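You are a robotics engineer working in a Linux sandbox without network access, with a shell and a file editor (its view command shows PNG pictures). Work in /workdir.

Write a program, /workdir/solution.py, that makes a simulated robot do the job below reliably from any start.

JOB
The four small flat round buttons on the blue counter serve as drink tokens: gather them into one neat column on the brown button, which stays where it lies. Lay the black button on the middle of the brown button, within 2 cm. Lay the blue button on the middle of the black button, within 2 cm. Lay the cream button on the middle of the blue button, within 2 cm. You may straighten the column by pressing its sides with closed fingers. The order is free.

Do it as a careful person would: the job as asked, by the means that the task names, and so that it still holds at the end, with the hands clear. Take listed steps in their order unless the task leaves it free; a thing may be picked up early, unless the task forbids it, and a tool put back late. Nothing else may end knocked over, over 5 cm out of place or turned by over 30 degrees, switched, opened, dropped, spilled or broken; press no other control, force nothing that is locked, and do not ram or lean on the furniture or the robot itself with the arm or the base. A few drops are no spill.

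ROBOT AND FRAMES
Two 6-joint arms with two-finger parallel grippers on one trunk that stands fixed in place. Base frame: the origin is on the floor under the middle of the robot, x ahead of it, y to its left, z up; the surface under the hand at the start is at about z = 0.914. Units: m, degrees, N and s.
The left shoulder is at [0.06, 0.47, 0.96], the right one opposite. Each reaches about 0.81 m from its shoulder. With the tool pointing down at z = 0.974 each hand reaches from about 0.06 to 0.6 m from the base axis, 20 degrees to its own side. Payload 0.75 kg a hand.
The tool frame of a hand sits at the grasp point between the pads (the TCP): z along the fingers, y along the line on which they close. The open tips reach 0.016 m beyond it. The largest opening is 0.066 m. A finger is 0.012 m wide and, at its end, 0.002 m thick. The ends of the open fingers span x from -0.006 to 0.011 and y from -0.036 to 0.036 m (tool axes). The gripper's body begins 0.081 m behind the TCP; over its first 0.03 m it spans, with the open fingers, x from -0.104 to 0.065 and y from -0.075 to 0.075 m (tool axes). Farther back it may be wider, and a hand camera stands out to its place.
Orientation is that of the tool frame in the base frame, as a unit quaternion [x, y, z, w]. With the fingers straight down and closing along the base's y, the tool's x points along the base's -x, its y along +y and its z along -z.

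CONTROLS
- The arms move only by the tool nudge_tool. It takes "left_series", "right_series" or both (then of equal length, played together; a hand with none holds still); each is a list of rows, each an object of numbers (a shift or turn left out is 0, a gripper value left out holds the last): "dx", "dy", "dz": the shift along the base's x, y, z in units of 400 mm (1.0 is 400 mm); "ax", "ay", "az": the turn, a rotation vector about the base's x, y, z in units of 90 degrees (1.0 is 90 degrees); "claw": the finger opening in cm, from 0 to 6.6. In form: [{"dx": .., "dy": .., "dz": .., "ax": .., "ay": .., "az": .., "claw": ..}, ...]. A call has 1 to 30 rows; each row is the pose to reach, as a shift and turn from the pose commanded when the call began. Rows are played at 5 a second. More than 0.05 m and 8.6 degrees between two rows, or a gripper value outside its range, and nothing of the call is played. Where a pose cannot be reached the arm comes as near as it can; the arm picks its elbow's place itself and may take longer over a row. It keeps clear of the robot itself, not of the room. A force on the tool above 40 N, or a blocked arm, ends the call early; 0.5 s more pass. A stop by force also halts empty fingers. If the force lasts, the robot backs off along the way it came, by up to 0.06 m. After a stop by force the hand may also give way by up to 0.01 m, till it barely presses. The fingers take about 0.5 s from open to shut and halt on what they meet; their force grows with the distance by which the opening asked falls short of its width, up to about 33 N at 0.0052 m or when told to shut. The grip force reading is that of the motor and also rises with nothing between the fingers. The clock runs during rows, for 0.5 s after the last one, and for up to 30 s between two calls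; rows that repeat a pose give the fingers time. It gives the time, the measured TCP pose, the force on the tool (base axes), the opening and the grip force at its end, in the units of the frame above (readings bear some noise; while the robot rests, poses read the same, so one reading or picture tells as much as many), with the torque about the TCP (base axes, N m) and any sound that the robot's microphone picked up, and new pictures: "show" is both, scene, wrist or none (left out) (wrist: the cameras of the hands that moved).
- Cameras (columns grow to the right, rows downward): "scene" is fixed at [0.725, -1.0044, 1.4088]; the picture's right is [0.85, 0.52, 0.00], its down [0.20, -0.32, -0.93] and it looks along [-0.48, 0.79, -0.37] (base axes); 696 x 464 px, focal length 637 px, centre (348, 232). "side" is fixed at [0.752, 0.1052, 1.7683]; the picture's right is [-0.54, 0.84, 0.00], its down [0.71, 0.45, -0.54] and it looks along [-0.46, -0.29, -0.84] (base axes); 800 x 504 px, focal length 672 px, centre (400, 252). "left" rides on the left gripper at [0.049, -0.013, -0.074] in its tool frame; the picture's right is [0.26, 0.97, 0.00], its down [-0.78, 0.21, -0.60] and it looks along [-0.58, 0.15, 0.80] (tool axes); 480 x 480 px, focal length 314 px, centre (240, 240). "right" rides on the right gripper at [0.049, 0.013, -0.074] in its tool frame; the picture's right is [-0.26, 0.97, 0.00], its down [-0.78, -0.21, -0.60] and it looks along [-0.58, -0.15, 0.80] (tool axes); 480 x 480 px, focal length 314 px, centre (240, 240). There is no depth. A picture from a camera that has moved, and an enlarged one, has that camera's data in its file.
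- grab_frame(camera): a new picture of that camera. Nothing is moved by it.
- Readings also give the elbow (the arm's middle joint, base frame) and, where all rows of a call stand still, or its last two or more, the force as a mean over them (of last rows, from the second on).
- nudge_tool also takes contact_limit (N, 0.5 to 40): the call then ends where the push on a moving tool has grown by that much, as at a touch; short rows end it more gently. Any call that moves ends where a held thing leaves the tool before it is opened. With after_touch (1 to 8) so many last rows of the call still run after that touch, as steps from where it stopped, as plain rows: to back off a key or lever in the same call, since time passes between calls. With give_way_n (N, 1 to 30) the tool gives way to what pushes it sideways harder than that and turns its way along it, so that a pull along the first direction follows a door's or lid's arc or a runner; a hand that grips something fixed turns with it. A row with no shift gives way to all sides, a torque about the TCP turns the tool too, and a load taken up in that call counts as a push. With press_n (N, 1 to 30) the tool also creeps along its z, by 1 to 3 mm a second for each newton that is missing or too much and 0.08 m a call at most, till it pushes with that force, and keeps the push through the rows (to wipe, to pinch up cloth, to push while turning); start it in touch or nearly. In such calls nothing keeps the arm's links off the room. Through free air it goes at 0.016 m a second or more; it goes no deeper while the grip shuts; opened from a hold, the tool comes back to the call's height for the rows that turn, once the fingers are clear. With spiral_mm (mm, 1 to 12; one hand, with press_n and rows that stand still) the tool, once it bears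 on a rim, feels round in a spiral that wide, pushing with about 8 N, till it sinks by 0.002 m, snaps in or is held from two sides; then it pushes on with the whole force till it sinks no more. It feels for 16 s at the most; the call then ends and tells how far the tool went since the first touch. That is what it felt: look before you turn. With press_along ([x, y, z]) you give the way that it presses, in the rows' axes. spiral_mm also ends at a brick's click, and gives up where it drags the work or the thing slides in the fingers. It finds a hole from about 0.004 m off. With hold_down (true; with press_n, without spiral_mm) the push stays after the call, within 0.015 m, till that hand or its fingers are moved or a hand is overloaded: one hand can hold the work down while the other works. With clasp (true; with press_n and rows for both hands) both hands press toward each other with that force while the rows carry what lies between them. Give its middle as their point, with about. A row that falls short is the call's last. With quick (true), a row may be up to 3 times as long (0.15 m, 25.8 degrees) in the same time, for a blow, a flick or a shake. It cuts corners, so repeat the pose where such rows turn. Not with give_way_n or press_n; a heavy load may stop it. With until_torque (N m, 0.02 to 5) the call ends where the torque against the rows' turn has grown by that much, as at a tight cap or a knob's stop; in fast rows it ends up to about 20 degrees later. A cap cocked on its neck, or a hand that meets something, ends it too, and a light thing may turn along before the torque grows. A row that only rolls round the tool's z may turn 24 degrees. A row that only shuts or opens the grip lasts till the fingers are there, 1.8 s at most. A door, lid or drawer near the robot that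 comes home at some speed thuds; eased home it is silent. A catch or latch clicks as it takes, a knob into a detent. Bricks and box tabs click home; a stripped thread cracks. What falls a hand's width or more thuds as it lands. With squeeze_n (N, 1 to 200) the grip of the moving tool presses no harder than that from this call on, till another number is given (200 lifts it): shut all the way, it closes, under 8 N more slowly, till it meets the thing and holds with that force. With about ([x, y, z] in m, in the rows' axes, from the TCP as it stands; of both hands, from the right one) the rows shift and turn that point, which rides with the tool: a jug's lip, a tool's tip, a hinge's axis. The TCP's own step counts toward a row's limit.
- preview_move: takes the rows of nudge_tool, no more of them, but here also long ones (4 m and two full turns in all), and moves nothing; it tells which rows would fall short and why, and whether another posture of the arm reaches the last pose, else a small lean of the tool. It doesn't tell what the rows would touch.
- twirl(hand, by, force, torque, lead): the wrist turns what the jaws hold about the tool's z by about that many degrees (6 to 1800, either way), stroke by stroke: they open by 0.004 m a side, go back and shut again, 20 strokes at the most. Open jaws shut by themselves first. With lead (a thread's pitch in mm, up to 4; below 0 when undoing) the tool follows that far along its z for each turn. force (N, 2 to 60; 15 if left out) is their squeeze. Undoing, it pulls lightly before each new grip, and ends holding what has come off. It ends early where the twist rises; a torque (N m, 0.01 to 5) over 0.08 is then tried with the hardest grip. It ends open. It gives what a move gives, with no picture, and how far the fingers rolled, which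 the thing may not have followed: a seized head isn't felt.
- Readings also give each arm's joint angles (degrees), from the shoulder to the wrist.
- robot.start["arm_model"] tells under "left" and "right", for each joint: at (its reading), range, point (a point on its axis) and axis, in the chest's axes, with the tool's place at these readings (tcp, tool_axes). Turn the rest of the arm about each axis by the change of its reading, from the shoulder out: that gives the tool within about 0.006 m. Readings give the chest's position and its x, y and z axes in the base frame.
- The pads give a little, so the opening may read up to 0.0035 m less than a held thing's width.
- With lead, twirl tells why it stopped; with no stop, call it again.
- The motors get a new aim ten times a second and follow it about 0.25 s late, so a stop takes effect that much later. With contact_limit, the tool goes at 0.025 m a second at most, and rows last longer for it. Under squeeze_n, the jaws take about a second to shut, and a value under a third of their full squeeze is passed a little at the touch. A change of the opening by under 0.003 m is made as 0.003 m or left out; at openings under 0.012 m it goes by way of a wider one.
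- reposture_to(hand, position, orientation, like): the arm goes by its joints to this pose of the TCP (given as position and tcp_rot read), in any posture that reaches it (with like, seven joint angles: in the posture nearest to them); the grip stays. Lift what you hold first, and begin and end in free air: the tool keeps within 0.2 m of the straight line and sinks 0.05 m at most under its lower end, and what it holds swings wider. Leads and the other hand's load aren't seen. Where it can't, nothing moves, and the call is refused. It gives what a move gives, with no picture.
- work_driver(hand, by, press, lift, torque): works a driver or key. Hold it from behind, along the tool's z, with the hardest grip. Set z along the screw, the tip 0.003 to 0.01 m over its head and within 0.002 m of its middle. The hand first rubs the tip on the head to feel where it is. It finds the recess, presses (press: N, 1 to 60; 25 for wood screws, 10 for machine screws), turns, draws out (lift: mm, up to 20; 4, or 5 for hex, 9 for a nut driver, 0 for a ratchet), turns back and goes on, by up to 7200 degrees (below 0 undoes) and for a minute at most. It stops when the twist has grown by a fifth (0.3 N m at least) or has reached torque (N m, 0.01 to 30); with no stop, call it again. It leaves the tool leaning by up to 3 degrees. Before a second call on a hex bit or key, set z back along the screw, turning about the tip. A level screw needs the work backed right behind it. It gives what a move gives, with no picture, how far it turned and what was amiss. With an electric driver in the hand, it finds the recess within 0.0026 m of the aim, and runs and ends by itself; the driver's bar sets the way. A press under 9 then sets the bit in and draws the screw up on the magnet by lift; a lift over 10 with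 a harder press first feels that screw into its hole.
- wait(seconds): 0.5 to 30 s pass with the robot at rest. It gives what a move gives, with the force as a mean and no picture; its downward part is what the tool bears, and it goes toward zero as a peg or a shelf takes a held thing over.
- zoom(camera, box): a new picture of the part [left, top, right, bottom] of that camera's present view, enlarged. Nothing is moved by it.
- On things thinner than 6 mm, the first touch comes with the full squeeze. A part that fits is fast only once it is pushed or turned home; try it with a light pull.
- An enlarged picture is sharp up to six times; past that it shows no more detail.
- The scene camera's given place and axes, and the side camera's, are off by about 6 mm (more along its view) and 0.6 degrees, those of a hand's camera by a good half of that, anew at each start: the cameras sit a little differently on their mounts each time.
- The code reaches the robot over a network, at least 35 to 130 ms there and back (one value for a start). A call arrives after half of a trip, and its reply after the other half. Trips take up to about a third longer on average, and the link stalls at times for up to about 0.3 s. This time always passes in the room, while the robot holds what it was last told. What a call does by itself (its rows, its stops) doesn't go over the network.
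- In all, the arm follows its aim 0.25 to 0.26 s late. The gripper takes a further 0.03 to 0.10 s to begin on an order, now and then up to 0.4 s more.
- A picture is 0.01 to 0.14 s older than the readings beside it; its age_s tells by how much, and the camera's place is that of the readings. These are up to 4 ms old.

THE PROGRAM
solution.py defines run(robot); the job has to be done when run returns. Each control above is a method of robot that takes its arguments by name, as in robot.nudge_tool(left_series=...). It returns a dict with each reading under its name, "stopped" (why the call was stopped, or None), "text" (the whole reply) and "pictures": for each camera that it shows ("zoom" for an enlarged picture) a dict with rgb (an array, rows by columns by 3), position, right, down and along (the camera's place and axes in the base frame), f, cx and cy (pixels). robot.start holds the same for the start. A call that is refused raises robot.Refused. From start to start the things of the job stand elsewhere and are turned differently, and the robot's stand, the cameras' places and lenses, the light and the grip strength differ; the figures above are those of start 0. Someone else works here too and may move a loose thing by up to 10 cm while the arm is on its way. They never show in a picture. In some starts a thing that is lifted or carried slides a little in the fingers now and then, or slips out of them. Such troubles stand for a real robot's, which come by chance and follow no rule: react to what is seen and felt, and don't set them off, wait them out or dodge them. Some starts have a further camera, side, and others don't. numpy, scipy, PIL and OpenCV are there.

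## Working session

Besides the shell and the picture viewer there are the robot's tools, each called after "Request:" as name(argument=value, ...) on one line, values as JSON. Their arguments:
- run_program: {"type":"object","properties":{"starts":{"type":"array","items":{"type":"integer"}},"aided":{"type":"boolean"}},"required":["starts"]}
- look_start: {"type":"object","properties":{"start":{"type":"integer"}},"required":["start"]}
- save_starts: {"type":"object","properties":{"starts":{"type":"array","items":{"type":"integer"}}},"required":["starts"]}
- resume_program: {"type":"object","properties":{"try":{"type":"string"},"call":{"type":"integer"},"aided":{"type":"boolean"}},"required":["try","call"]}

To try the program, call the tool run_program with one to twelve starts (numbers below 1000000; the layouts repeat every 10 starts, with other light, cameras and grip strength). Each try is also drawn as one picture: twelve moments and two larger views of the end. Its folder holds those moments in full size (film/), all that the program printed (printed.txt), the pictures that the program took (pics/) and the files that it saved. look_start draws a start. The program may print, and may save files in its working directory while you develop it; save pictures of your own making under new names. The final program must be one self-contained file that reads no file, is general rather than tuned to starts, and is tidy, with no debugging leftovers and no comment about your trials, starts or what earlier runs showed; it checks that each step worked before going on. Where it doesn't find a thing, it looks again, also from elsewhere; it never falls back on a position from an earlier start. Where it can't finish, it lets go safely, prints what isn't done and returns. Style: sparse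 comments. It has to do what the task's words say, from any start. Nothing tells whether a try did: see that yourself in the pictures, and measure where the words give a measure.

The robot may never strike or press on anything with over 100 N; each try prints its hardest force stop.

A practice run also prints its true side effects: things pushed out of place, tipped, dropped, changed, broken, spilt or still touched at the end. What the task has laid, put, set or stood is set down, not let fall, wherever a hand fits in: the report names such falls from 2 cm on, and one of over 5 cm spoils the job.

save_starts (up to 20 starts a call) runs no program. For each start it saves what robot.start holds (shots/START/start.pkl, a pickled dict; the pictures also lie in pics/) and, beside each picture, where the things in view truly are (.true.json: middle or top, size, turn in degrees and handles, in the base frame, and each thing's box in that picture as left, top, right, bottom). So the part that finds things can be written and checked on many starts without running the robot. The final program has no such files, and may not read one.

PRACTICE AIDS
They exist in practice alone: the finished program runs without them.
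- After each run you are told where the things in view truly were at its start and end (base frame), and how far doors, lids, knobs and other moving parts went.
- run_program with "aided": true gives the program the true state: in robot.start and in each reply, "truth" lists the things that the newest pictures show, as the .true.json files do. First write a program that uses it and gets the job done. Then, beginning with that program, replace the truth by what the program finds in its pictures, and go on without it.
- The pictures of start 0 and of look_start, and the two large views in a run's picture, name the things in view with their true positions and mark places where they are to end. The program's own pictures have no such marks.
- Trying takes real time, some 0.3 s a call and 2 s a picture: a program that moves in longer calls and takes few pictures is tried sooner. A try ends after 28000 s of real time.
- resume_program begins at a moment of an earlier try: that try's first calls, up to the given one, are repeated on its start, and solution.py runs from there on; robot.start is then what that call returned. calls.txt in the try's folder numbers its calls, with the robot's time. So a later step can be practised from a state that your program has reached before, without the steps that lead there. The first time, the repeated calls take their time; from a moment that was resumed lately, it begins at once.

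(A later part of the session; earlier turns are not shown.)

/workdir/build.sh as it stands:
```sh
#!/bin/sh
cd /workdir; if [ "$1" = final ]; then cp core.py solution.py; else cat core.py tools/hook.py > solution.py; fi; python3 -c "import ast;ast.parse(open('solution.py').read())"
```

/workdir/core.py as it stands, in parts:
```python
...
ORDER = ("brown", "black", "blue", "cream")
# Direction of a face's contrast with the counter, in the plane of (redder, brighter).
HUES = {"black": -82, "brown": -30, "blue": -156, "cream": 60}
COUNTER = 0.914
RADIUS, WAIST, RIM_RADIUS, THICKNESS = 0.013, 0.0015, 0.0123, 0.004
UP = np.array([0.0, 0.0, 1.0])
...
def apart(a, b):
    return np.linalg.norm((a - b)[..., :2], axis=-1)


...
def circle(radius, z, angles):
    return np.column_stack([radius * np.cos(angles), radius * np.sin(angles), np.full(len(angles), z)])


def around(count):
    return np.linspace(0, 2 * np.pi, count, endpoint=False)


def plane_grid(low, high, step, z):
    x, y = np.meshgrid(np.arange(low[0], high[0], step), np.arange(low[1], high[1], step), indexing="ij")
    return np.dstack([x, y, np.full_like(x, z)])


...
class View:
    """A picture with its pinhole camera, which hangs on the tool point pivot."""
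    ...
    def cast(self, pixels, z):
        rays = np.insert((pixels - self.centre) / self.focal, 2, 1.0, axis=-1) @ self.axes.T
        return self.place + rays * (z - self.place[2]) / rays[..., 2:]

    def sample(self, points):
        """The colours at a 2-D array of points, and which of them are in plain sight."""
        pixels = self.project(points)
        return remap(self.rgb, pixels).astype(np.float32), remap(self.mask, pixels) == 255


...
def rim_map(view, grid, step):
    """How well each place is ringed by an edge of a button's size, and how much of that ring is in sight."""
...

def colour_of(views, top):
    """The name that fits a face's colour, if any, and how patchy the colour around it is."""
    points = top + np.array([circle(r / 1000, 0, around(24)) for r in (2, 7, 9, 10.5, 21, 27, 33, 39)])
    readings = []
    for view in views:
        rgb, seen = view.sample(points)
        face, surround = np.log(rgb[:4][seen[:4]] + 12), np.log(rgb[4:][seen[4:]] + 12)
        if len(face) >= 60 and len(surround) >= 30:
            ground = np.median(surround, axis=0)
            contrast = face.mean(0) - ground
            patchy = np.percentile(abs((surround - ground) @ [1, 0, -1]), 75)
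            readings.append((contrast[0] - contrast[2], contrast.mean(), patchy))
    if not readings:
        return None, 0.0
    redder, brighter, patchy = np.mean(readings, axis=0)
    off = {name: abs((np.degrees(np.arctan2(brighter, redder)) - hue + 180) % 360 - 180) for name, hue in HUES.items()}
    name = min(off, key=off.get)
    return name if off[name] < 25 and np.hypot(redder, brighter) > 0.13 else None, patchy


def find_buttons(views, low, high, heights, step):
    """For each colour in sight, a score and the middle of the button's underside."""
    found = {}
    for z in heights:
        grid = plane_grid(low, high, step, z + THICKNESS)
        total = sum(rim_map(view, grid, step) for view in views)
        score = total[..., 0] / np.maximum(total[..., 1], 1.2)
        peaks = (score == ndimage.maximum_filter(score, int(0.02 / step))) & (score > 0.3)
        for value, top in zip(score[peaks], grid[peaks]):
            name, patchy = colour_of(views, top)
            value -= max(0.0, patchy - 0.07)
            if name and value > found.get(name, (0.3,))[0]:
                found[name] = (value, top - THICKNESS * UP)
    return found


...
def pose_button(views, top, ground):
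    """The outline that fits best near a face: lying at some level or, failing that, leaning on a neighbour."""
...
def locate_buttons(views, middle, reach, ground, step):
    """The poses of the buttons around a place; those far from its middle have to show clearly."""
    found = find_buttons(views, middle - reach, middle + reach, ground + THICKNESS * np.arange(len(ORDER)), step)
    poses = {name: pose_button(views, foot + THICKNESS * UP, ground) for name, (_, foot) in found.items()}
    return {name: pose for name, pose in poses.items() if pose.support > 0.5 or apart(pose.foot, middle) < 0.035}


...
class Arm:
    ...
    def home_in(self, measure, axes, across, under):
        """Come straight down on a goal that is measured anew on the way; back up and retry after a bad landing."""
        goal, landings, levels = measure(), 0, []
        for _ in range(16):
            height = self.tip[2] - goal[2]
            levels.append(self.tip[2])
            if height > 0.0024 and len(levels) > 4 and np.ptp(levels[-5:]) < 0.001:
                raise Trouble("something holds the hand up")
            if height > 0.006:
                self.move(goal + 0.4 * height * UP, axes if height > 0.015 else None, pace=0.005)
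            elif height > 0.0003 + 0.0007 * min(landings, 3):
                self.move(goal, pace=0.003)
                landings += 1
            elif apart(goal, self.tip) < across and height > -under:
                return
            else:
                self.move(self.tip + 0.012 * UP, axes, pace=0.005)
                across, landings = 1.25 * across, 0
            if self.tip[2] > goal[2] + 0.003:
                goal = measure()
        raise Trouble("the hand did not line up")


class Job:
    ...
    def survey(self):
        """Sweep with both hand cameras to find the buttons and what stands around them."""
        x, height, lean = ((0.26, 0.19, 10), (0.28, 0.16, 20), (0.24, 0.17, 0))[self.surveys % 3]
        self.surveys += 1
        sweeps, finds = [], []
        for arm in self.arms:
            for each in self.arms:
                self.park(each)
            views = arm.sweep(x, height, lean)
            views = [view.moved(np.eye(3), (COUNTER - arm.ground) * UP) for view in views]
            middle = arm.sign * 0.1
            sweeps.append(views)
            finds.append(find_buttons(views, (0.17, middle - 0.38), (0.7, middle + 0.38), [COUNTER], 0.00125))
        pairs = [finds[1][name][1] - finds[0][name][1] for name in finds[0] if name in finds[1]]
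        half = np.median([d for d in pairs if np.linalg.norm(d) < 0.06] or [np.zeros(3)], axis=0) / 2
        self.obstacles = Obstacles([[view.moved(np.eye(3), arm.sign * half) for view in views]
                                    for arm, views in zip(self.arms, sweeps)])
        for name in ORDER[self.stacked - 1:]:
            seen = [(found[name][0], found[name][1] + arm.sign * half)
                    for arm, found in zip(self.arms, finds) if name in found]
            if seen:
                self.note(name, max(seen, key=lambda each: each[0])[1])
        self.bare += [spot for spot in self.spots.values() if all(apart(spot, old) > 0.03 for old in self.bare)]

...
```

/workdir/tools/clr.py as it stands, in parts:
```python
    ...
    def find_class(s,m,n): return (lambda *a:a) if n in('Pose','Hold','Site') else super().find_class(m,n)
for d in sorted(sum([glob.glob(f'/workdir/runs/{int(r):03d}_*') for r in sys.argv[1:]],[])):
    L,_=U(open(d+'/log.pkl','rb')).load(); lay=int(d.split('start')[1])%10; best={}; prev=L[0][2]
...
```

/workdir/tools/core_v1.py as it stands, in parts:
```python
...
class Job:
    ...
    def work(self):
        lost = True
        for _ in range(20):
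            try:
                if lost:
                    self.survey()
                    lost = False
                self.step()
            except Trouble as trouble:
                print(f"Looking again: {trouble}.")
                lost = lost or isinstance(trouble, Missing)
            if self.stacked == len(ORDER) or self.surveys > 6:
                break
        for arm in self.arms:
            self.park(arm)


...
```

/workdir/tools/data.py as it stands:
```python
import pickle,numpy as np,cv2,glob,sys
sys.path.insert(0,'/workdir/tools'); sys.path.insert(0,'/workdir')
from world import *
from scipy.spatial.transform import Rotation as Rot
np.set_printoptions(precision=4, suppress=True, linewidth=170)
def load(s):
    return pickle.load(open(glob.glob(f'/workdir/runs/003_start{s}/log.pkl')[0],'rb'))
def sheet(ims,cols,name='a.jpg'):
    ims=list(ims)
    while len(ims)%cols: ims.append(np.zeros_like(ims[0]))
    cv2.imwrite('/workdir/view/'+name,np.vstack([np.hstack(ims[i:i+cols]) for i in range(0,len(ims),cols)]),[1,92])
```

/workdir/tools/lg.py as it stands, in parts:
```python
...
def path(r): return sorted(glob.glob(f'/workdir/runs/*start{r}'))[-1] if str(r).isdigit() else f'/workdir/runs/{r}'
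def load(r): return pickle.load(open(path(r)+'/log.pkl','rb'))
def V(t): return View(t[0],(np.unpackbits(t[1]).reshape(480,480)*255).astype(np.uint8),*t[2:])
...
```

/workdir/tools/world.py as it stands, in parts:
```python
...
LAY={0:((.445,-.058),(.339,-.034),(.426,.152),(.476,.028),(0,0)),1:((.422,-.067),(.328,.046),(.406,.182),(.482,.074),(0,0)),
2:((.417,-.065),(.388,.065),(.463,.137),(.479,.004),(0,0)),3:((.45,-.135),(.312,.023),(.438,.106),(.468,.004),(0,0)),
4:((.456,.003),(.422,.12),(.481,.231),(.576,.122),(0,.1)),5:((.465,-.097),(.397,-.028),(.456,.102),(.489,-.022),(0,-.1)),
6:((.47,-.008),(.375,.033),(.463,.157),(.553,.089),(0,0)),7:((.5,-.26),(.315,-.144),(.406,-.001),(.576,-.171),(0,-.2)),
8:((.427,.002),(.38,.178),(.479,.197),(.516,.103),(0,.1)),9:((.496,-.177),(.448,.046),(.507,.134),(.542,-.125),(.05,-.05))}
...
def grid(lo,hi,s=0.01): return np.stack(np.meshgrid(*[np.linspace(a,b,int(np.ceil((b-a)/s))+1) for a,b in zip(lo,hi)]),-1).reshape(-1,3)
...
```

```bash
cd /workdir; cat runs/014_start62/pics/012_left.json | head -c 700; echo; cat > tools/hp.py <<'EOF'
import sys,glob,cv2,numpy as np,os
sys.path.insert(0,'/workdir/tools'); from data import sheet
d,lo,hi=sys.argv[1],int(sys.argv[2]),int(sys.argv[3]); st=int(sys.argv[4]) if len(sys.argv)>4 else 1; T=[]
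for f in sorted(glob.glob(f'/workdir/runs/{d}/pics/*.png')):
    n=int(os.path.basename(f)[:3])
    if lo<=n<=hi:
        im=cv2.imread(f)[90:390,90:390]; im=cv2.resize(im,(160,160),interpolation=cv2.INTER_AREA); cv2.putText(im,os.path.basename(f)[:5],(2,12),0,.45,(0,255,255)); T.append(im)
sheet(T[::st],8)
EOF
python3 tools/hp.py 014_start62 120 260; grep -E "TRANSFER|seen|  !|grip 0" runs/015_start62/trace.txt | tail -14 | cut -c1-150
```

```text
{"position": [0.2026, 0.3425, 1.1875], "right": [-0.1644, 0.9856, -0.0391], "down": [0.6854, 0.1427, 0.7141], "along": [0.7094, 0.0907, -0.699], "f": 313.6, "cx": 240.0, "cy": 240.0, "age_s": 0.036}
98 grip 0 0.0236 [462.8,133.4,0.7] F [-5.1,6.9,0.1]
  seen {'blue': [388.2,65.9,6.3,'',1.19],'cream': [474.3,-2.5,0.4,'',1.08]}
  seen {'blue': [387.6,65.6,7.8,'',1.21]}
  seen {'blue': [385.9,63.7,8.0,'',1.24],'cream': [471.1,-9.0,0.4,'',1.01]}
  seen {'blue': [385.1,63.3,7.7,'',1.28]}
  seen {}
  ! inspect the cream button is not where it was
  seen {'blue': [392.4,62.3,7.0,'',0.92]}
  seen {'blue': [392.9,61.9,8.1,'',1.0]}
  seen {'cream': [483.1,-3.2,0.3,'',1.27]}
  seen {'cream': [483.5,-2.9,0.3,'',1.37]}
182 grip 0 0.0235 [482.7,-4.4,1.0] F [0.4,-0.1,-0.3]
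  seen {'cream': [391.1,62.8,12.2,'',1.23]}
  seen {'cream': [391.1,62.8,12.0,'',1.28]}
```

View /workdir/view/a.jpg

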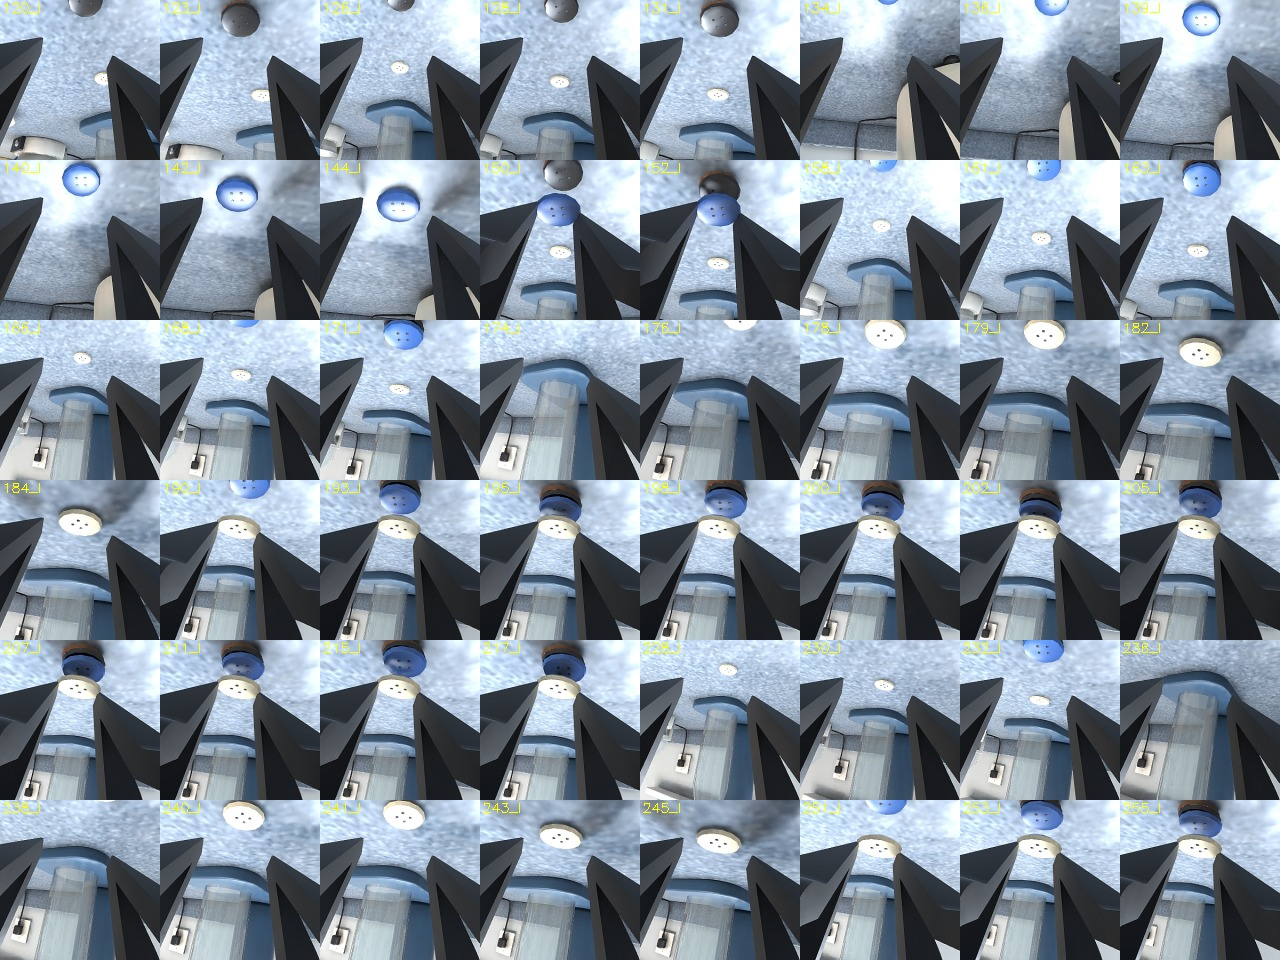

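```bash
cd /workdir; sed -i 's/\[90:390,90:390\]/[20:320,90:390]/' tools/hp.py; python3 tools/hp.py 014_start62 256 520 3; cat > tools/col.py <<'EOF'
import sys,time,pickle,glob; sys.path.insert(0,'/workdir/tools'); sys.path.insert(0,'/workdir')
import numpy as np
from lg import V
import core; from core import *
import world
class U(pickle.Unpickler):
    def find_class(s,m,n): return (lambda *a:a) if n in('Pose','Hold','Site') else super().find_class(m,n)
def patches(vs,top):
    pts = top + np.array([circle(r / 1000, 0, around(24)) for r in (2, 7, 9, 10.5, 21, 27, 33, 39)])
    return [(lambda r,s:(r.astype(np.uint8),s))(*v.sample(pts)) for v in vs]
rows=[]
for d in sorted(sum([glob.glob(f'/workdir/runs/{int(r):03d}_*') for r in sys.argv[2:]],[])):
    L,F=U(open(d+'/log.pkl','rb')).load()
    for k,i,v,a,o in F:
        if k=='find':
            vs=[V(w) for w in v]
            for n,(s,f) in o.items(): rows.append((d[-11:],i,n,s,len(a[2])==1,a[3],float(apart(f,(np.array(a[0])[:2]+np.array(a[1])[:2])/2) if False else np.linalg.norm(f[:2]-(np.array(a[0])[:2]+np.array(a[1])[:2])/2)),patches(vs,f+THICKNESS*UP)))
    del L,F
pickle.dump(rows,open(sys.argv[1],'wb'))
EOF
python3 tools/col.py /tmp/col.pkl 7 8 9 12 13 15
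```

```text
(no output)
```

View /workdir/view/a.jpg

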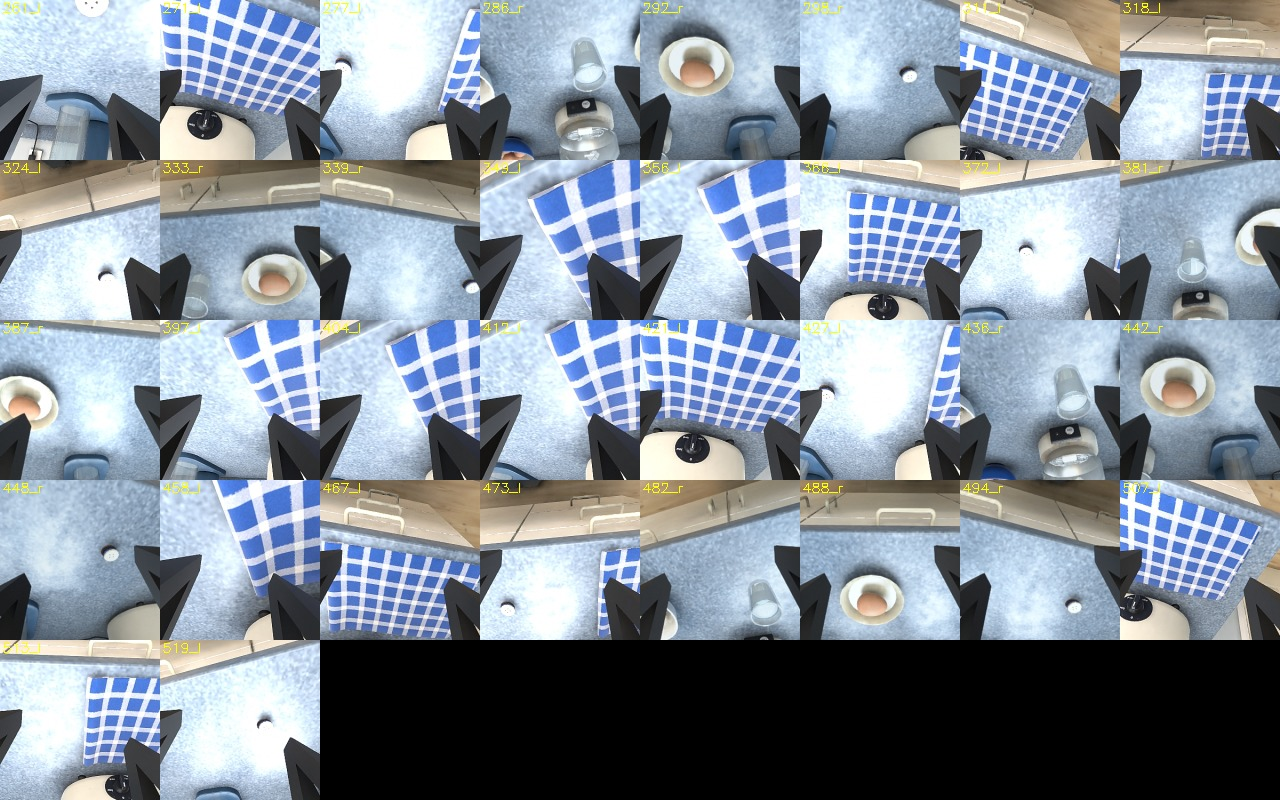

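```bash
cd /workdir; python3 - <<'EOF'
import sys,glob,cv2,os,pickle,numpy as np
sys.path.insert(0,'/workdir/tools'); from data import sheet
T=[]
for d in ('014_start57','014_start59'):
    fs=[f for f in sorted(glob.glob(f'runs/{d}/pics/*.png')) if 61<=int(os.path.basename(f)[:3])<=102][:16]
    for f in fs:
        im=cv2.imread(f)[40:280,120:360]; im=cv2.resize(im,(160,160),interpolation=cv2.INTER_AREA); cv2.putText(im,os.path.basename(f)[:5],(2,152),0,.45,(0,255,255)); T.append(im)
    T+=[np.zeros_like(im)]*(16-len(fs))
sheet(T,8)
import world
R=pickle.load(open('/tmp/col.pkl','rb'))
first={}
for r in R:
    if r[4]: first.setdefault(r[0],r[1])
S=[r for r in R if r[4]]
print('first surveys',np.percentile([r[3] for r in S if r[1]==first[r[0]] or r[1]<40],[0,2,5,10,25,50]).round(2))
print([(r[0],r[1],r[2],round(float(r[3]),2)) for r in S if r[3]<.42])
EOF
```

```text
first surveys [0.3  0.33 0.43 0.49 0.56 0.59]
[('007_start39', 20, 'black', 0.31), ('008_start44', 147, 'black', 0.4), ('008_start46', 36, 'blue', 0.35), ('008_start48', 35, 'blue', 0.3), ('009_start46', 36, 'blue', 0.36), ('012_start40', 156, 'black', 0.33), ('012_start40', 156, 'brown', 0.38), ('012_start48', 35, 'blue', 0.3), ('013_start49', 20, 'black', 0.31), ('015_start59', 20, 'black', 0.33)]
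```

View /workdir/view/a.jpg

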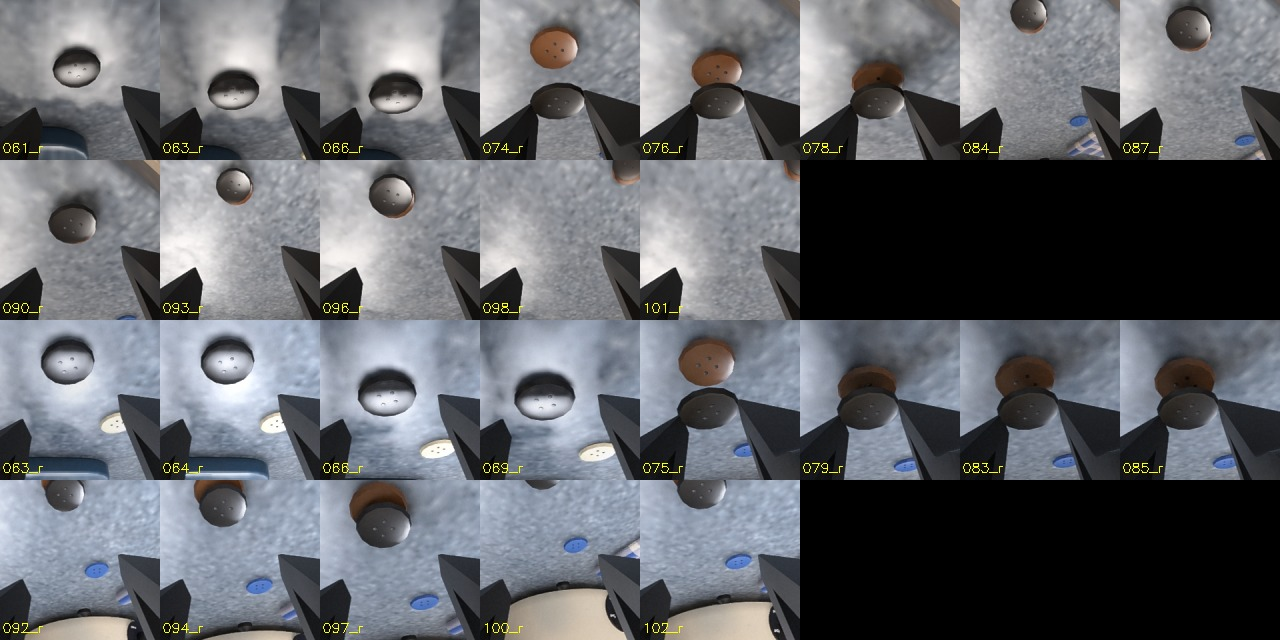

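```bash
cd /workdir; cat > tools/col2.py <<'EOF'
import sys,pickle,numpy as np,cv2; sys.path.insert(0,'/workdir/tools'); sys.path.insert(0,'/workdir')
from lg import *
R=pickle.load(open('/tmp/col.pkl','rb'))
def read(P):
    out=[]
    for rgb,seen in P:
        rgb=rgb.astype(float); f,s=rgb[:4][seen[:4]],rgb[4:][seen[4:]]
        if len(f)>=60 and len(s)>=30:
            face,sur=np.log(f+12),np.log(s+12); g=np.median(sur,0); c=face.mean(0)-g
            out.append((c[0]-c[2],c.mean(),np.percentile(abs((sur-g)@[1,0,-1]),75),(f.min(1)>235).mean(),(f.max(1)>250).mean(),np.median(s,0).max()))
    return np.mean(out,0)
for n in ORDER:
    A=np.array([read(r[7]) for r in R if r[2]==n and r[3]>.45]); h=(np.degrees(np.arctan2(A[:,1],A[:,0]))-HUES[n]+180)%360-180; m=np.hypot(A[:,0],A[:,1])
    q=[0,1,5,50,95,99,100]; print(n,len(A),'hue',np.percentile(h,q).round(),'mag',np.percentile(m,q[:4]).round(2),'white',np.percentile(A[:,3],q[3:]).round(2),'patchy',np.percentile(A[:,2],q[3:]).round(2))
    if n=='cream': print(np.c_[h,m,A[:,3:]][np.argsort(m)[:8]].round(2))
L,F=load('015_start62')
for k,i,v,a,o in F:
    if k=='find' and not o:
        vs=[V(w) for w in v]; grid=plane_grid(a[0],a[1],a[3],a[2][0]+THICKNESS); t=sum(rim_map(w,grid,a[3]) for w in vs); sc=t[...,0]/np.maximum(t[...,1],1.2); top=grid.reshape(-1,3)[sc.argmax()]
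        pts = top + np.array([circle(r / 1000, 0, around(24)) for r in (2, 7, 9, 10.5, 21, 27, 33, 39)])
        print(i,sc.max(),top,read([w.sample(pts) for w in vs]).round(2),[np.median(w.sample(pts)[0][:4],(0,1)) for w in vs],[np.median(w.sample(pts)[0][4:],(0,1)) for w in vs])
T=[]
for n in (261,263,264,265,266):
    for f in glob.glob(f'/workdir/runs/014_start62/pics/{n}_*.png'):
        im=cv2.imread(f)[0:200,140:340]; T.append(cv2.resize(im,(300,300)))
print(len(T)); sheet(T,4)
EOF
python3 tools/col2.py
```

```text
brown 115 hue [-19. -17.  -1.   4.   9.  10.  10.] mag [0.27 0.31 0.48 0.82] white [0.   0.02 0.25 0.36] patchy [0.02 0.04 0.04 0.05]
black 234 hue [-10.  -6.  -2.   3.   7.   9.  10.] mag [0.29 0.34 0.4  0.71] white [0.   0.   0.04 0.1 ] patchy [0.03 0.05 0.07 0.09]
blue 296 hue [-15. -15. -12.  -5.   7.  12.  20.] mag [0.28 0.3  0.33 0.62] white [0.   0.03 0.07 0.24] patchy [0.02 0.05 0.06 0.1 ]
cream 244 hue [-25. -20. -16.  -4.  11.  14.  15.] mag [0.13 0.15 0.21 0.53] white [0.01 0.95 0.99 1.  ] patchy [0.02 0.06 0.07 0.09]
[[-11.68   0.13   0.98   1.   239.75]
 [ -9.99   0.13   1.     0.99 237.5 ]
 [ -3.71   0.14   0.79   0.62 226.5 ]
 [ -3.     0.15   0.     0.   197.  ]
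 [ -0.4    0.16   0.97   0.81 226.33]
 [ -3.3    0.17   0.     0.   199.67]
 [ -1.56   0.17   0.92   0.78 224.83]
 [-13.76   0.18   0.72   0.   223.38]]
128 0.5836183 [ 0.4771 -0.002   0.9199] [  0.18   0.12   0.04   1.     1.   246.5 ] [array([255., 255., 255.], dtype=float32), array([255., 255., 255.], dtype=float32)] [array([205.5, 227. , 250.5], dtype=float32), array([191., 210., 236.], dtype=float32)]
2
```

View /workdir/view/a.jpg

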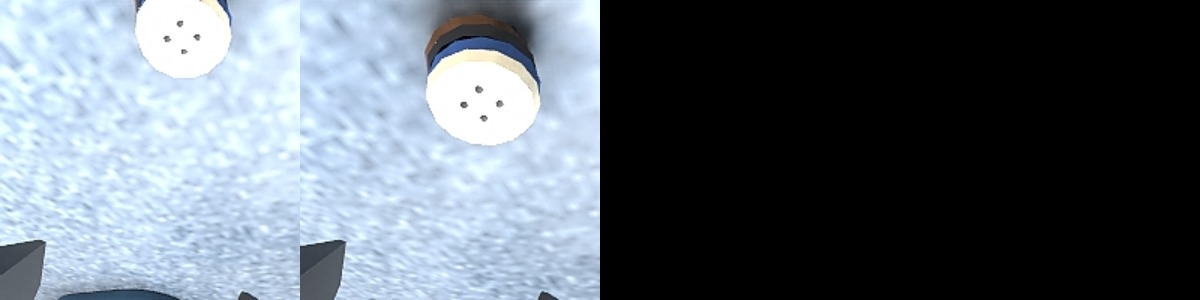

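```bash
cd /workdir; python3 - <<'EOF'
s=open('core.py').read()
a=s.index('def colour_of('); b=s.index('def find_buttons(')
s=s[:a]+'''def colour_of(views, top):
    """The name that fits a face's colour, if any, and how patchy the colour around it is."""
    points = top + np.array([circle(r / 1000, 0, around(24)) for r in (2, 7, 9, 10.5, 21, 27, 33, 39)])
    readings = []
    for view in views:
        rgb, seen = view.sample(points)
        face, surround = rgb[:4][seen[:4]], np.log(rgb[4:][seen[4:]] + 12)
        if len(face) >= 60 and len(surround) >= 30:
            ground = np.median(surround, axis=0)
            contrast = np.log(face + 12).mean(0) - ground
            patchy = np.percentile(abs((surround - ground) @ [1, 0, -1]), 75)
            readings.append((contrast[0] - contrast[2], contrast.mean(), (face.min(1) > 235).mean(), patchy))
    if not readings:
        return None, 0.0
    redder, brighter, overexposed, patchy = np.mean(readings, axis=0)
    if overexposed > 0.7:
        return "cream", patchy
    off = {name: abs((np.degrees(np.arctan2(brighter, redder)) - hue + 180) % 360 - 180) for name, hue in HUES.items()}
    name = min(off, key=off.get)
    return name if off[name] < 28 and np.hypot(redder, brighter) > 0.11 else None, patchy


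'''+s[b:]
s=s.replace('"cream": 60}','"cream": 56}')
open('core.py','w').write(s)
EOF
cat > tools/fp.py <<'EOF'
import sys,time,pickle,glob; sys.path.insert(0,'/workdir/tools'); sys.path.insert(0,'/workdir')
import numpy as np
from lg import V
import core; from core import *
import world
class U(pickle.Unpickler):
    def find_class(s,m,n): return (lambda *a:a) if n in('Pose','Hold','Site') else super().find_class(m,n)
rows=[]
for d in sorted(sum([glob.glob(f'/workdir/runs/{int(r):03d}_*') for r in sys.argv[2:]],[])):
    L,F=U(open(d+'/log.pkl','rb')).load(); lay=world.LAY[int(d.split('start')[1])%10]
    for k,i,v,a,o in [f for f in F if f[0]=='find' and f[1]<42]:
        vs=[V(w) for w in v]
        for lv in (0,2,3):
            grid=plane_grid(a[0],a[1],a[3],COUNTER+THICKNESS*(lv+1)); t=sum(rim_map(w,grid,a[3]) for w in vs); sc=t[...,0]/np.maximum(t[...,1],1.2)
            pk=(sc==ndimage.maximum_filter(sc,16))&(sc>.3)
            for val,top,cnt in zip(sc[pk],grid[pk],t[...,1][pk]):
                n,p=colour_of(vs,top)
                if n is None or val-max(0,p-.07)<.25: continue
                true=[m for m,q in zip(world.NAMES,lay) if np.linalg.norm(top[:2]-q)<.03]
                rows.append((d[-11:],i,lv,n,true[0] if true else None,float(val),float(p),float(cnt),(top[:2]-lay[4]).round(2).tolist()))
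    del L,F
pickle.dump(rows,open(sys.argv[1],'wb'))
EOF
(OMP_NUM_THREADS=1 timeout 500 python3 tools/fp.py /tmp/q1.pkl 7 8 & OMP_NUM_THREADS=1 timeout 500 python3 tools/fp.py /tmp/q2.pkl 13 15; wait); python3 - <<'EOF'
import pickle,numpy as np
R=pickle.load(open('/tmp/q1.pkl','rb'))+pickle.load(open('/tmp/q2.pkl','rb'))
val=lambda r:r[5]-max(0,r[6]-.07)
best={}
for r in R:
    if r[2]==0 and r[3]==r[4]: best[r[0],r[3]]=max(best.get((r[0],r[3]),0),val(r))
print(len(best),'true best',np.percentile(list(best.values()),[0,5,25,50]).round(2),'true patchy',np.percentile([r[6] for r in R if r[3]==r[4]],[50,95,99,100]).round(2))
Fp=sorted([r for r in R if r[3]!=r[4]],key=val,reverse=True); print(len(Fp))
for r in Fp[:22]: print(r[:5],round(r[5],2),round(r[6],2),round(r[7],1),r[8])
EOF
```

```text
76 true best [0.44 0.5  0.58 0.6 ] true patchy [0.02 0.04 0.05 0.06]
148
('008_start45', 35, 3, 'blue', None) 0.63 0.02 1.4 [0.43, 0.18]
('008_start45', 19, 3, 'cream', None) 0.61 0.02 2.0 [0.46, 0.08]
('008_start48', 35, 2, 'cream', None) 0.6 0.02 2.0 [0.49, -0.02]
('008_start45', 19, 3, 'black', None) 0.58 0.01 1.0 [0.43, 0.01]
('008_start48', 35, 3, 'cream', None) 0.57 0.02 2.0 [0.49, -0.02]
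('013_start51', 40, 3, 'blue', None) 0.53 0.02 2.0 [0.4, 0.15]
('007_start32', 36, 2, 'blue', None) 0.53 0.01 1.0 [0.44, 0.11]
('007_start32', 36, 3, 'blue', None) 0.52 0.01 1.0 [0.44, 0.11]
('015_start62', 36, 2, 'blue', None) 0.52 0.01 1.0 [0.44, 0.11]
('015_start62', 36, 3, 'blue', None) 0.52 0.01 1.0 [0.44, 0.11]
('008_start40', 36, 3, 'blue', None) 0.52 0.01 1.0 [0.41, 0.13]
('013_start52', 35, 3, 'blue', None) 0.52 0.01 1.0 [0.44, 0.11]
('013_start52', 35, 2, 'blue', None) 0.51 0.01 1.0 [0.44, 0.11]
('008_start46', 41, 3, 'blue', None) 0.5 0.02 2.0 [0.45, 0.13]
('013_start42', 36, 3, 'blue', None) 0.48 0.01 1.0 [0.44, 0.11]
('013_start42', 36, 2, 'blue', None) 0.48 0.01 1.0 [0.44, 0.11]
('013_start42', 41, 3, 'blue', None) 0.48 0.02 2.0 [0.45, 0.11]
('013_start50', 36, 3, 'blue', None) 0.48 0.01 1.0 [0.41, 0.12]
('008_start43', 36, 3, 'cream', None) 0.43 0.08 3.0 [0.53, -0.39]
('013_start47', 37, 0, 'blue', None) 0.46 0.11 1.3 [0.3, 0.28]
('013_start50', 36, 3, 'cream', None) 0.43 0.09 3.0 [0.53, -0.39]
('015_start62', 36, 3, 'cream', None) 0.42 0.09 3.0 [0.53, -0.39]
```

```bash
cd /workdir; python3 - <<'EOF'
import pickle,numpy as np
R=pickle.load(open('/tmp/q1.pkl','rb'))+pickle.load(open('/tmp/q2.pkl','rb'))
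val=lambda r:r[5]-max(0,r[6]-.07)
Fp=sorted([r for r in R if r[3]!=r[4] and r[2]==0],key=val,reverse=True); print(len(Fp))
for r in Fp[:20]: print(r[0][-2:],r[3],r[4],round(r[5],2),round(r[6],2),round(r[7],1),r[8])
EOF
cat > tools/tw.py <<'EOF'
import sys,glob,json,os; sys.path.insert(0,'/workdir/tools'); sys.path.insert(0,'/workdir')
from lg import *
def hv(f):
    j=json.load(open(f[:-3]+'json')); rgb=cv2.imread(f)[:,:,::-1].copy(); A=Rotation.from_matrix(np.column_stack([j[k] for k in('right','down','along')])).as_matrix()
    return View(rgb,np.full((480,480),255,np.uint8),j['f'],np.array([j['cx'],j['cy']])-.5,A,np.array(j['position']),np.array(j['position']))
if __name__=='__main__':
  for f in sorted(glob.glob('/workdir/runs/014_start62/pics/*_left.png')):
    n=int(os.path.basename(f)[:3])
    if 340<n<362 or 394<n<416 or 450<n<462:
        v=hv(f); mid=v.cast(np.array([240.,120]),COUNTER); 
        if v.place[2]>1.13: continue
        grid=plane_grid(mid-.08,mid+.08,.001,COUNTER+.004); t=2*rim_map(v,grid,.001); sc=t[...,0]/np.maximum(t[...,1],1.2); pk=(sc==ndimage.maximum_filter(sc,20))&(sc>.25); out=[]
        for val,top in zip(sc[pk],grid[pk]):
            nm,p=colour_of([v],top)
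            if nm and val-max(0,p-.07)>.22: P=pose_button([v],top,COUNTER); out.append((nm,round(float(val),2),round(float(p),2),round(float(P.support),2),'F'*P.flipped+'L'*bool(P.slant)))
        print(n,out)
EOF
python3 tools/tw.py
```

```text
52
47 blue None 0.46 0.11 1.3 [0.3, 0.28]
37 blue None 0.45 0.13 1.8 [0.3, 0.28]
39 blue None 0.44 0.13 6.6 [0.32, 0.26]
59 blue None 0.44 0.14 6.6 [0.32, 0.26]
57 blue None 0.37 0.08 2.0 [0.49, 0.28]
50 blue None 0.45 0.16 5.6 [0.31, 0.26]
37 blue None 0.45 0.16 4.0 [0.31, 0.26]
49 blue None 0.43 0.14 6.6 [0.32, 0.26]
45 blue None 0.46 0.18 5.0 [0.3, 0.26]
47 blue None 0.45 0.17 4.0 [0.31, 0.26]
45 cream None 0.35 0.05 2.1 [0.39, -0.37]
57 blue None 0.46 0.18 2.0 [0.3, 0.28]
57 blue None 0.45 0.17 4.0 [0.31, 0.26]
37 blue None 0.36 0.09 2.0 [0.49, 0.28]
62 blue None 0.45 0.19 5.7 [0.31, 0.26]
44 blue None 0.46 0.2 4.0 [0.31, 0.26]
42 blue None 0.43 0.18 5.8 [0.31, 0.26]
46 cream None 0.32 0.06 4.5 [0.39, -0.38]
32 blue None 0.44 0.19 5.7 [0.31, 0.26]
59 blue None 0.43 0.19 2.0 [0.49, 0.5]
347 [('blue', 0.43, 0.18, 0.48, ''), ('blue', 0.39, 0.16, 0.85, 'L')]
349 [('blue', 0.42, 0.19, 0.48, 'L'), ('blue', 0.29, 0.14, 0.62, 'L')]
351 [('black', 0.34, 0.16, 0.84, 'FL'), ('blue', 0.41, 0.19, 0.49, 'L'), ('blue', 0.36, 0.21, 0.47, 'L')]
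354 [('blue', 0.42, 0.18, 0.68, 'L'), ('black', 0.28, 0.09, 0.98, 'FL')]
356 [('blue', 0.41, 0.19, 0.59, 'L')]
397 [('blue', 0.41, 0.17, 0.67, 'L')]
399 [('blue', 0.38, 0.19, 0.4, 'L')]
401 [('blue', 0.35, 0.17, 0.35, 'L'), ('black', 0.29, 0.1, 0.65, 'FL'), ('blue', 0.32, 0.16, 0.42, 'L')]
404 [('blue', 0.42, 0.19, 0.64, 'L'), ('black', 0.29, 0.1, 0.35, ''), ('blue', 0.38, 0.19, 0.87, 'L')]
406 [('blue', 0.41, 0.16, 0.53, 'L')]
409 [('black', 0.34, 0.1, 0.8, 'FL'), ('blue', 0.39, 0.2, 0.44, 'L')]
412 [('blue', 0.42, 0.25, 0.67, 'L'), ('blue', 0.35, 0.14, 0.69, 'L')]
414 [('blue', 0.41, 0.23, 0.53, 'L')]
454 [('blue', 0.43, 0.18, 0.61, 'L'), ('black', 0.3, 0.07, 0.33, '')]
456 [('blue', 0.41, 0.2, 0.5, 'L')]
458 [('black', 0.25, 0.08, 0.44, 'L')]
460 []
```

```bash
cd /workdir; python3 - <<'EOF'
s=open('core.py').read()
def rep(a,b,n=1):
    global s
    assert s.count(a)==n,(a,s.count(a)); s=s.replace(a,b)
rep('''def find_buttons(views, low, high, heights, step):
    """For each colour in sight, a score and the middle of the button's underside."""
''','''def find_buttons(views, low, high, heights, step, least):
    """For each colour in sight, a score and the middle of the button's underside; patterned cloth counts against."""
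''')
rep("& (score > 0.3)","& (score > least)")
rep('''            value -= max(0.0, patchy - 0.07)
            if name and value > found.get(name, (0.3,))[0]:
''','''            value -= np.interp(patchy, [0.06, 0.1, 0.5], [0, 0.17, 0.4])
            if name and value > found.get(name, (least,))[0]:
''')
rep('''    found = find_buttons(views, middle - reach, middle + reach, ground + THICKNESS * np.arange(len(ORDER)), step)
''','''    heights = ground + THICKNESS * np.arange(len(ORDER))
    found = find_buttons(views, middle - reach, middle + reach, heights, step, 0.3)
''')
rep("[COUNTER], 0.00125))","[COUNTER], 0.00125, 0.37))")
rep("        for _ in range(16):\n","        for _ in range(20):\n")
open('core.py','w').write(s)
import pickle,numpy as np,sys
sys.path.insert(0,'.'); from core import *
R=pickle.load(open('/tmp/col.pkl','rb'))
def pat(P):
    o=[]
    for rgb,seen in P:
        s=np.log(rgb[4:][seen[4:]]+12.)
        if seen[:4].sum()>=60 and len(s)>=30: o.append(np.percentile(abs((s-np.median(s,0))@[1,0,-1]),75))
    return np.mean(o)
N=[(r[0][-2:],r[1],r[2],round(float(r[3]),2),round(float(pat(r[7])),2)) for r in R if not r[4] and r[6]<.035]
v=np.array([n[3]+max(0,n[4]-.07)-np.interp(n[4],[.06,.1,.5],[0,.17,.4]) for n in N]); print(len(N),np.percentile(v,[0,1,5,25,50]).round(2)); print([N[i] for i in np.argsort(v)[:6]])
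EOF
awk 'length>120' core.py; ./build.sh
```

```text
583 [0.27 0.36 0.46 0.56 0.61]
[('41', 154, 'blue', 0.41, 0.11), ('41', 151, 'blue', 0.43, 0.1), ('40', 324, 'black', 0.41, 0.09), ('41', 151, 'black', 0.39, 0.08), ('41', 154, 'black', 0.39, 0.08), ('40', 326, 'black', 0.45, 0.12)]
```

Request:
save_starts(starts=[100,101,102,103,104,105,106,107,108,109,110,111,112,113,114,115,116,117,118,119])

```text
shots/100: start.pkl, pics/000_scene.true.json, pics/000_right.true.json, pics/000_left.true.json, pics/000_side.true.json
shots/101: start.pkl, pics/000_scene.true.json, pics/000_right.true.json, pics/000_left.true.json, pics/000_side.true.json
shots/102: start.pkl, pics/000_scene.true.json, pics/000_right.true.json, pics/000_left.true.json, pics/000_side.true.json
shots/103: start.pkl, pics/000_scene.true.json, pics/000_right.true.json, pics/000_left.true.json, pics/000_side.true.json
shots/104: start.pkl, pics/000_scene.true.json, pics/000_right.true.json, pics/000_left.true.json, pics/000_side.true.json
shots/105: start.pkl, pics/000_scene.true.json, pics/000_right.true.json, pics/000_left.true.json, pics/000_side.true.json
shots/106: start.pkl, pics/000_scene.true.json, pics/000_right.true.json, pics/000_left.true.json, pics/000_side.true.json
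shots/107: start.pkl, pics/000_scene.true.json, pics/000_right.true.json, pics/000_left.true.json, pics/000_side.true.json
shots/108: start.pkl, pics/000_scene.true.json, pics/000_right.true.json, pics/000_left.true.json, pics/000_side.true.json
shots/109: start.pkl, pics/000_scene.true.json, pics/000_right.true.json, pics/000_left.true.json, pics/000_side.true.json
shots/110: start.pkl, pics/000_scene.true.json, pics/000_right.true.json, pics/000_left.true.json, pics/000_side.true.json
shots/111: start.pkl, pics/000_scene.true.json, pics/000_right.true.json, pics/000_left.true.json, pics/000_side.true.json
shots/112: start.pkl, pics/000_scene.true.json, pics/000_right.true.json, pics/000_left.true.json, pics/000_side.true.json
shots/113: start.pkl, pics/000_scene.true.json, pics/000_right.true.json, pics/000_left.true.json, pics/000_side.true.json
shots/114: start.pkl, pics/000_scene.true.json, pics/000_right.true.json, pics/000_left.true.json, pics/000_side.true.json
shots/115: start.pkl, pics/000_scene.true.json, pics/000_right.true.json, pics/000_left.true.json, pics/000_side.true.json
shots/116: start.pkl, pics/000_scene.true.json, pics/000_right.true.json, pics/000_left.true.json, pics/000_side.true.json
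shots/117: start.pkl, pics/000_scene.true.json, pics/000_right.true.json, pics/000_left.true.json, pics/000_side.true.json
shots/118: start.pkl, pics/000_scene.true.json, pics/000_right.true.json, pics/000_left.true.json, pics/000_side.true.json
shots/119: start.pkl, pics/000_scene.true.json, pics/000_right.true.json, pics/000_left.true.json, pics/000_side.true.json
```

```bash
cd /workdir; sed -i 's/np.interp(patchy, \[0.06, 0.1, 0.5\], \[0, 0.17, 0.4\])/np.interp(patchy, [0.06, 0.13, 0.5], [0, 0.14, 0.4])/' core.py; ./build.sh; cat > tools/expo.py <<'EOF'
import glob,cv2,numpy as np,os,sys
rows=[]
for d in glob.glob('/workdir/shots/*')+glob.glob('/workdir/runs/01[345]_*')+glob.glob('/workdir/runs/008_*'):
    s=int(os.path.basename(d).split('start')[-1]); r=[s]
    if 'shots' in d and s<100: continue
    for c in('left','right'):
        im=cv2.imread(f'{d}/pics/000_{c}.png').astype(float)[:250]; hsv=cv2.cvtColor(im.astype(np.uint8),cv2.COLOR_BGR2HSV)
        m=(im[...,0]>=im[...,2]-5)&(hsv[...,1]<110)&(hsv[...,2]>60); p=im[m]; g=im.mean(2)
        r+=[int(np.median(p.mean(1))),round(float(np.median(np.log((p[:,0]+12)/(p[:,2]+12)))),2),round(float(np.median(abs(cv2.Laplacian(g,-1))[m])),1)]
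    rows.append(tuple(r))
rows=sorted(set(rows))
for k,nm in((1,'Lbright'),(4,'Rbright'),(2,'Lblue'),(5,'Rblue'),(3,'Lgrain'),(6,'Rgrain')):
    o=sorted({r[0]:r for r in rows}.values(),key=lambda r:r[k]); print(nm,[(r[0],r[k]) for r in o[:5]],[(r[0],r[k]) for r in o[-5:]])
EOF
python3 tools/expo.py
```

```text
Lbright [(46, 118), (49, 131), (53, 135), (42, 138), (109, 140)] [(50, 187), (59, 188), (40, 193), (115, 201), (62, 215)]
Rbright [(105, 109), (109, 115), (42, 133), (103, 134), (46, 136)] [(115, 177), (118, 179), (111, 181), (106, 202), (116, 213)]
Lblue [(115, 0.0), (51, 0.03), (57, 0.03), (101, 0.03), (111, 0.03)] [(48, 0.17), (41, 0.19), (61, 0.19), (52, 0.21), (42, 0.22)]
Rblue [(45, -0.02), (113, -0.01), (60, 0.01), (104, 0.01), (115, 0.01)] [(56, 0.19), (62, 0.2), (55, 0.23), (53, 0.24), (114, 0.24)]
Lgrain [(102, 2.3), (40, 2.7), (41, 2.7), (52, 2.7), (59, 2.7)] [(101, 5.3), (114, 5.3), (116, 5.3), (117, 5.7), (45, 6.3)]
Rgrain [(104, 2.0), (110, 2.0), (117, 2.0), (42, 2.3), (50, 2.3)] [(105, 5.0), (44, 5.3), (109, 5.3), (119, 5.3), (101, 5.7)]
```

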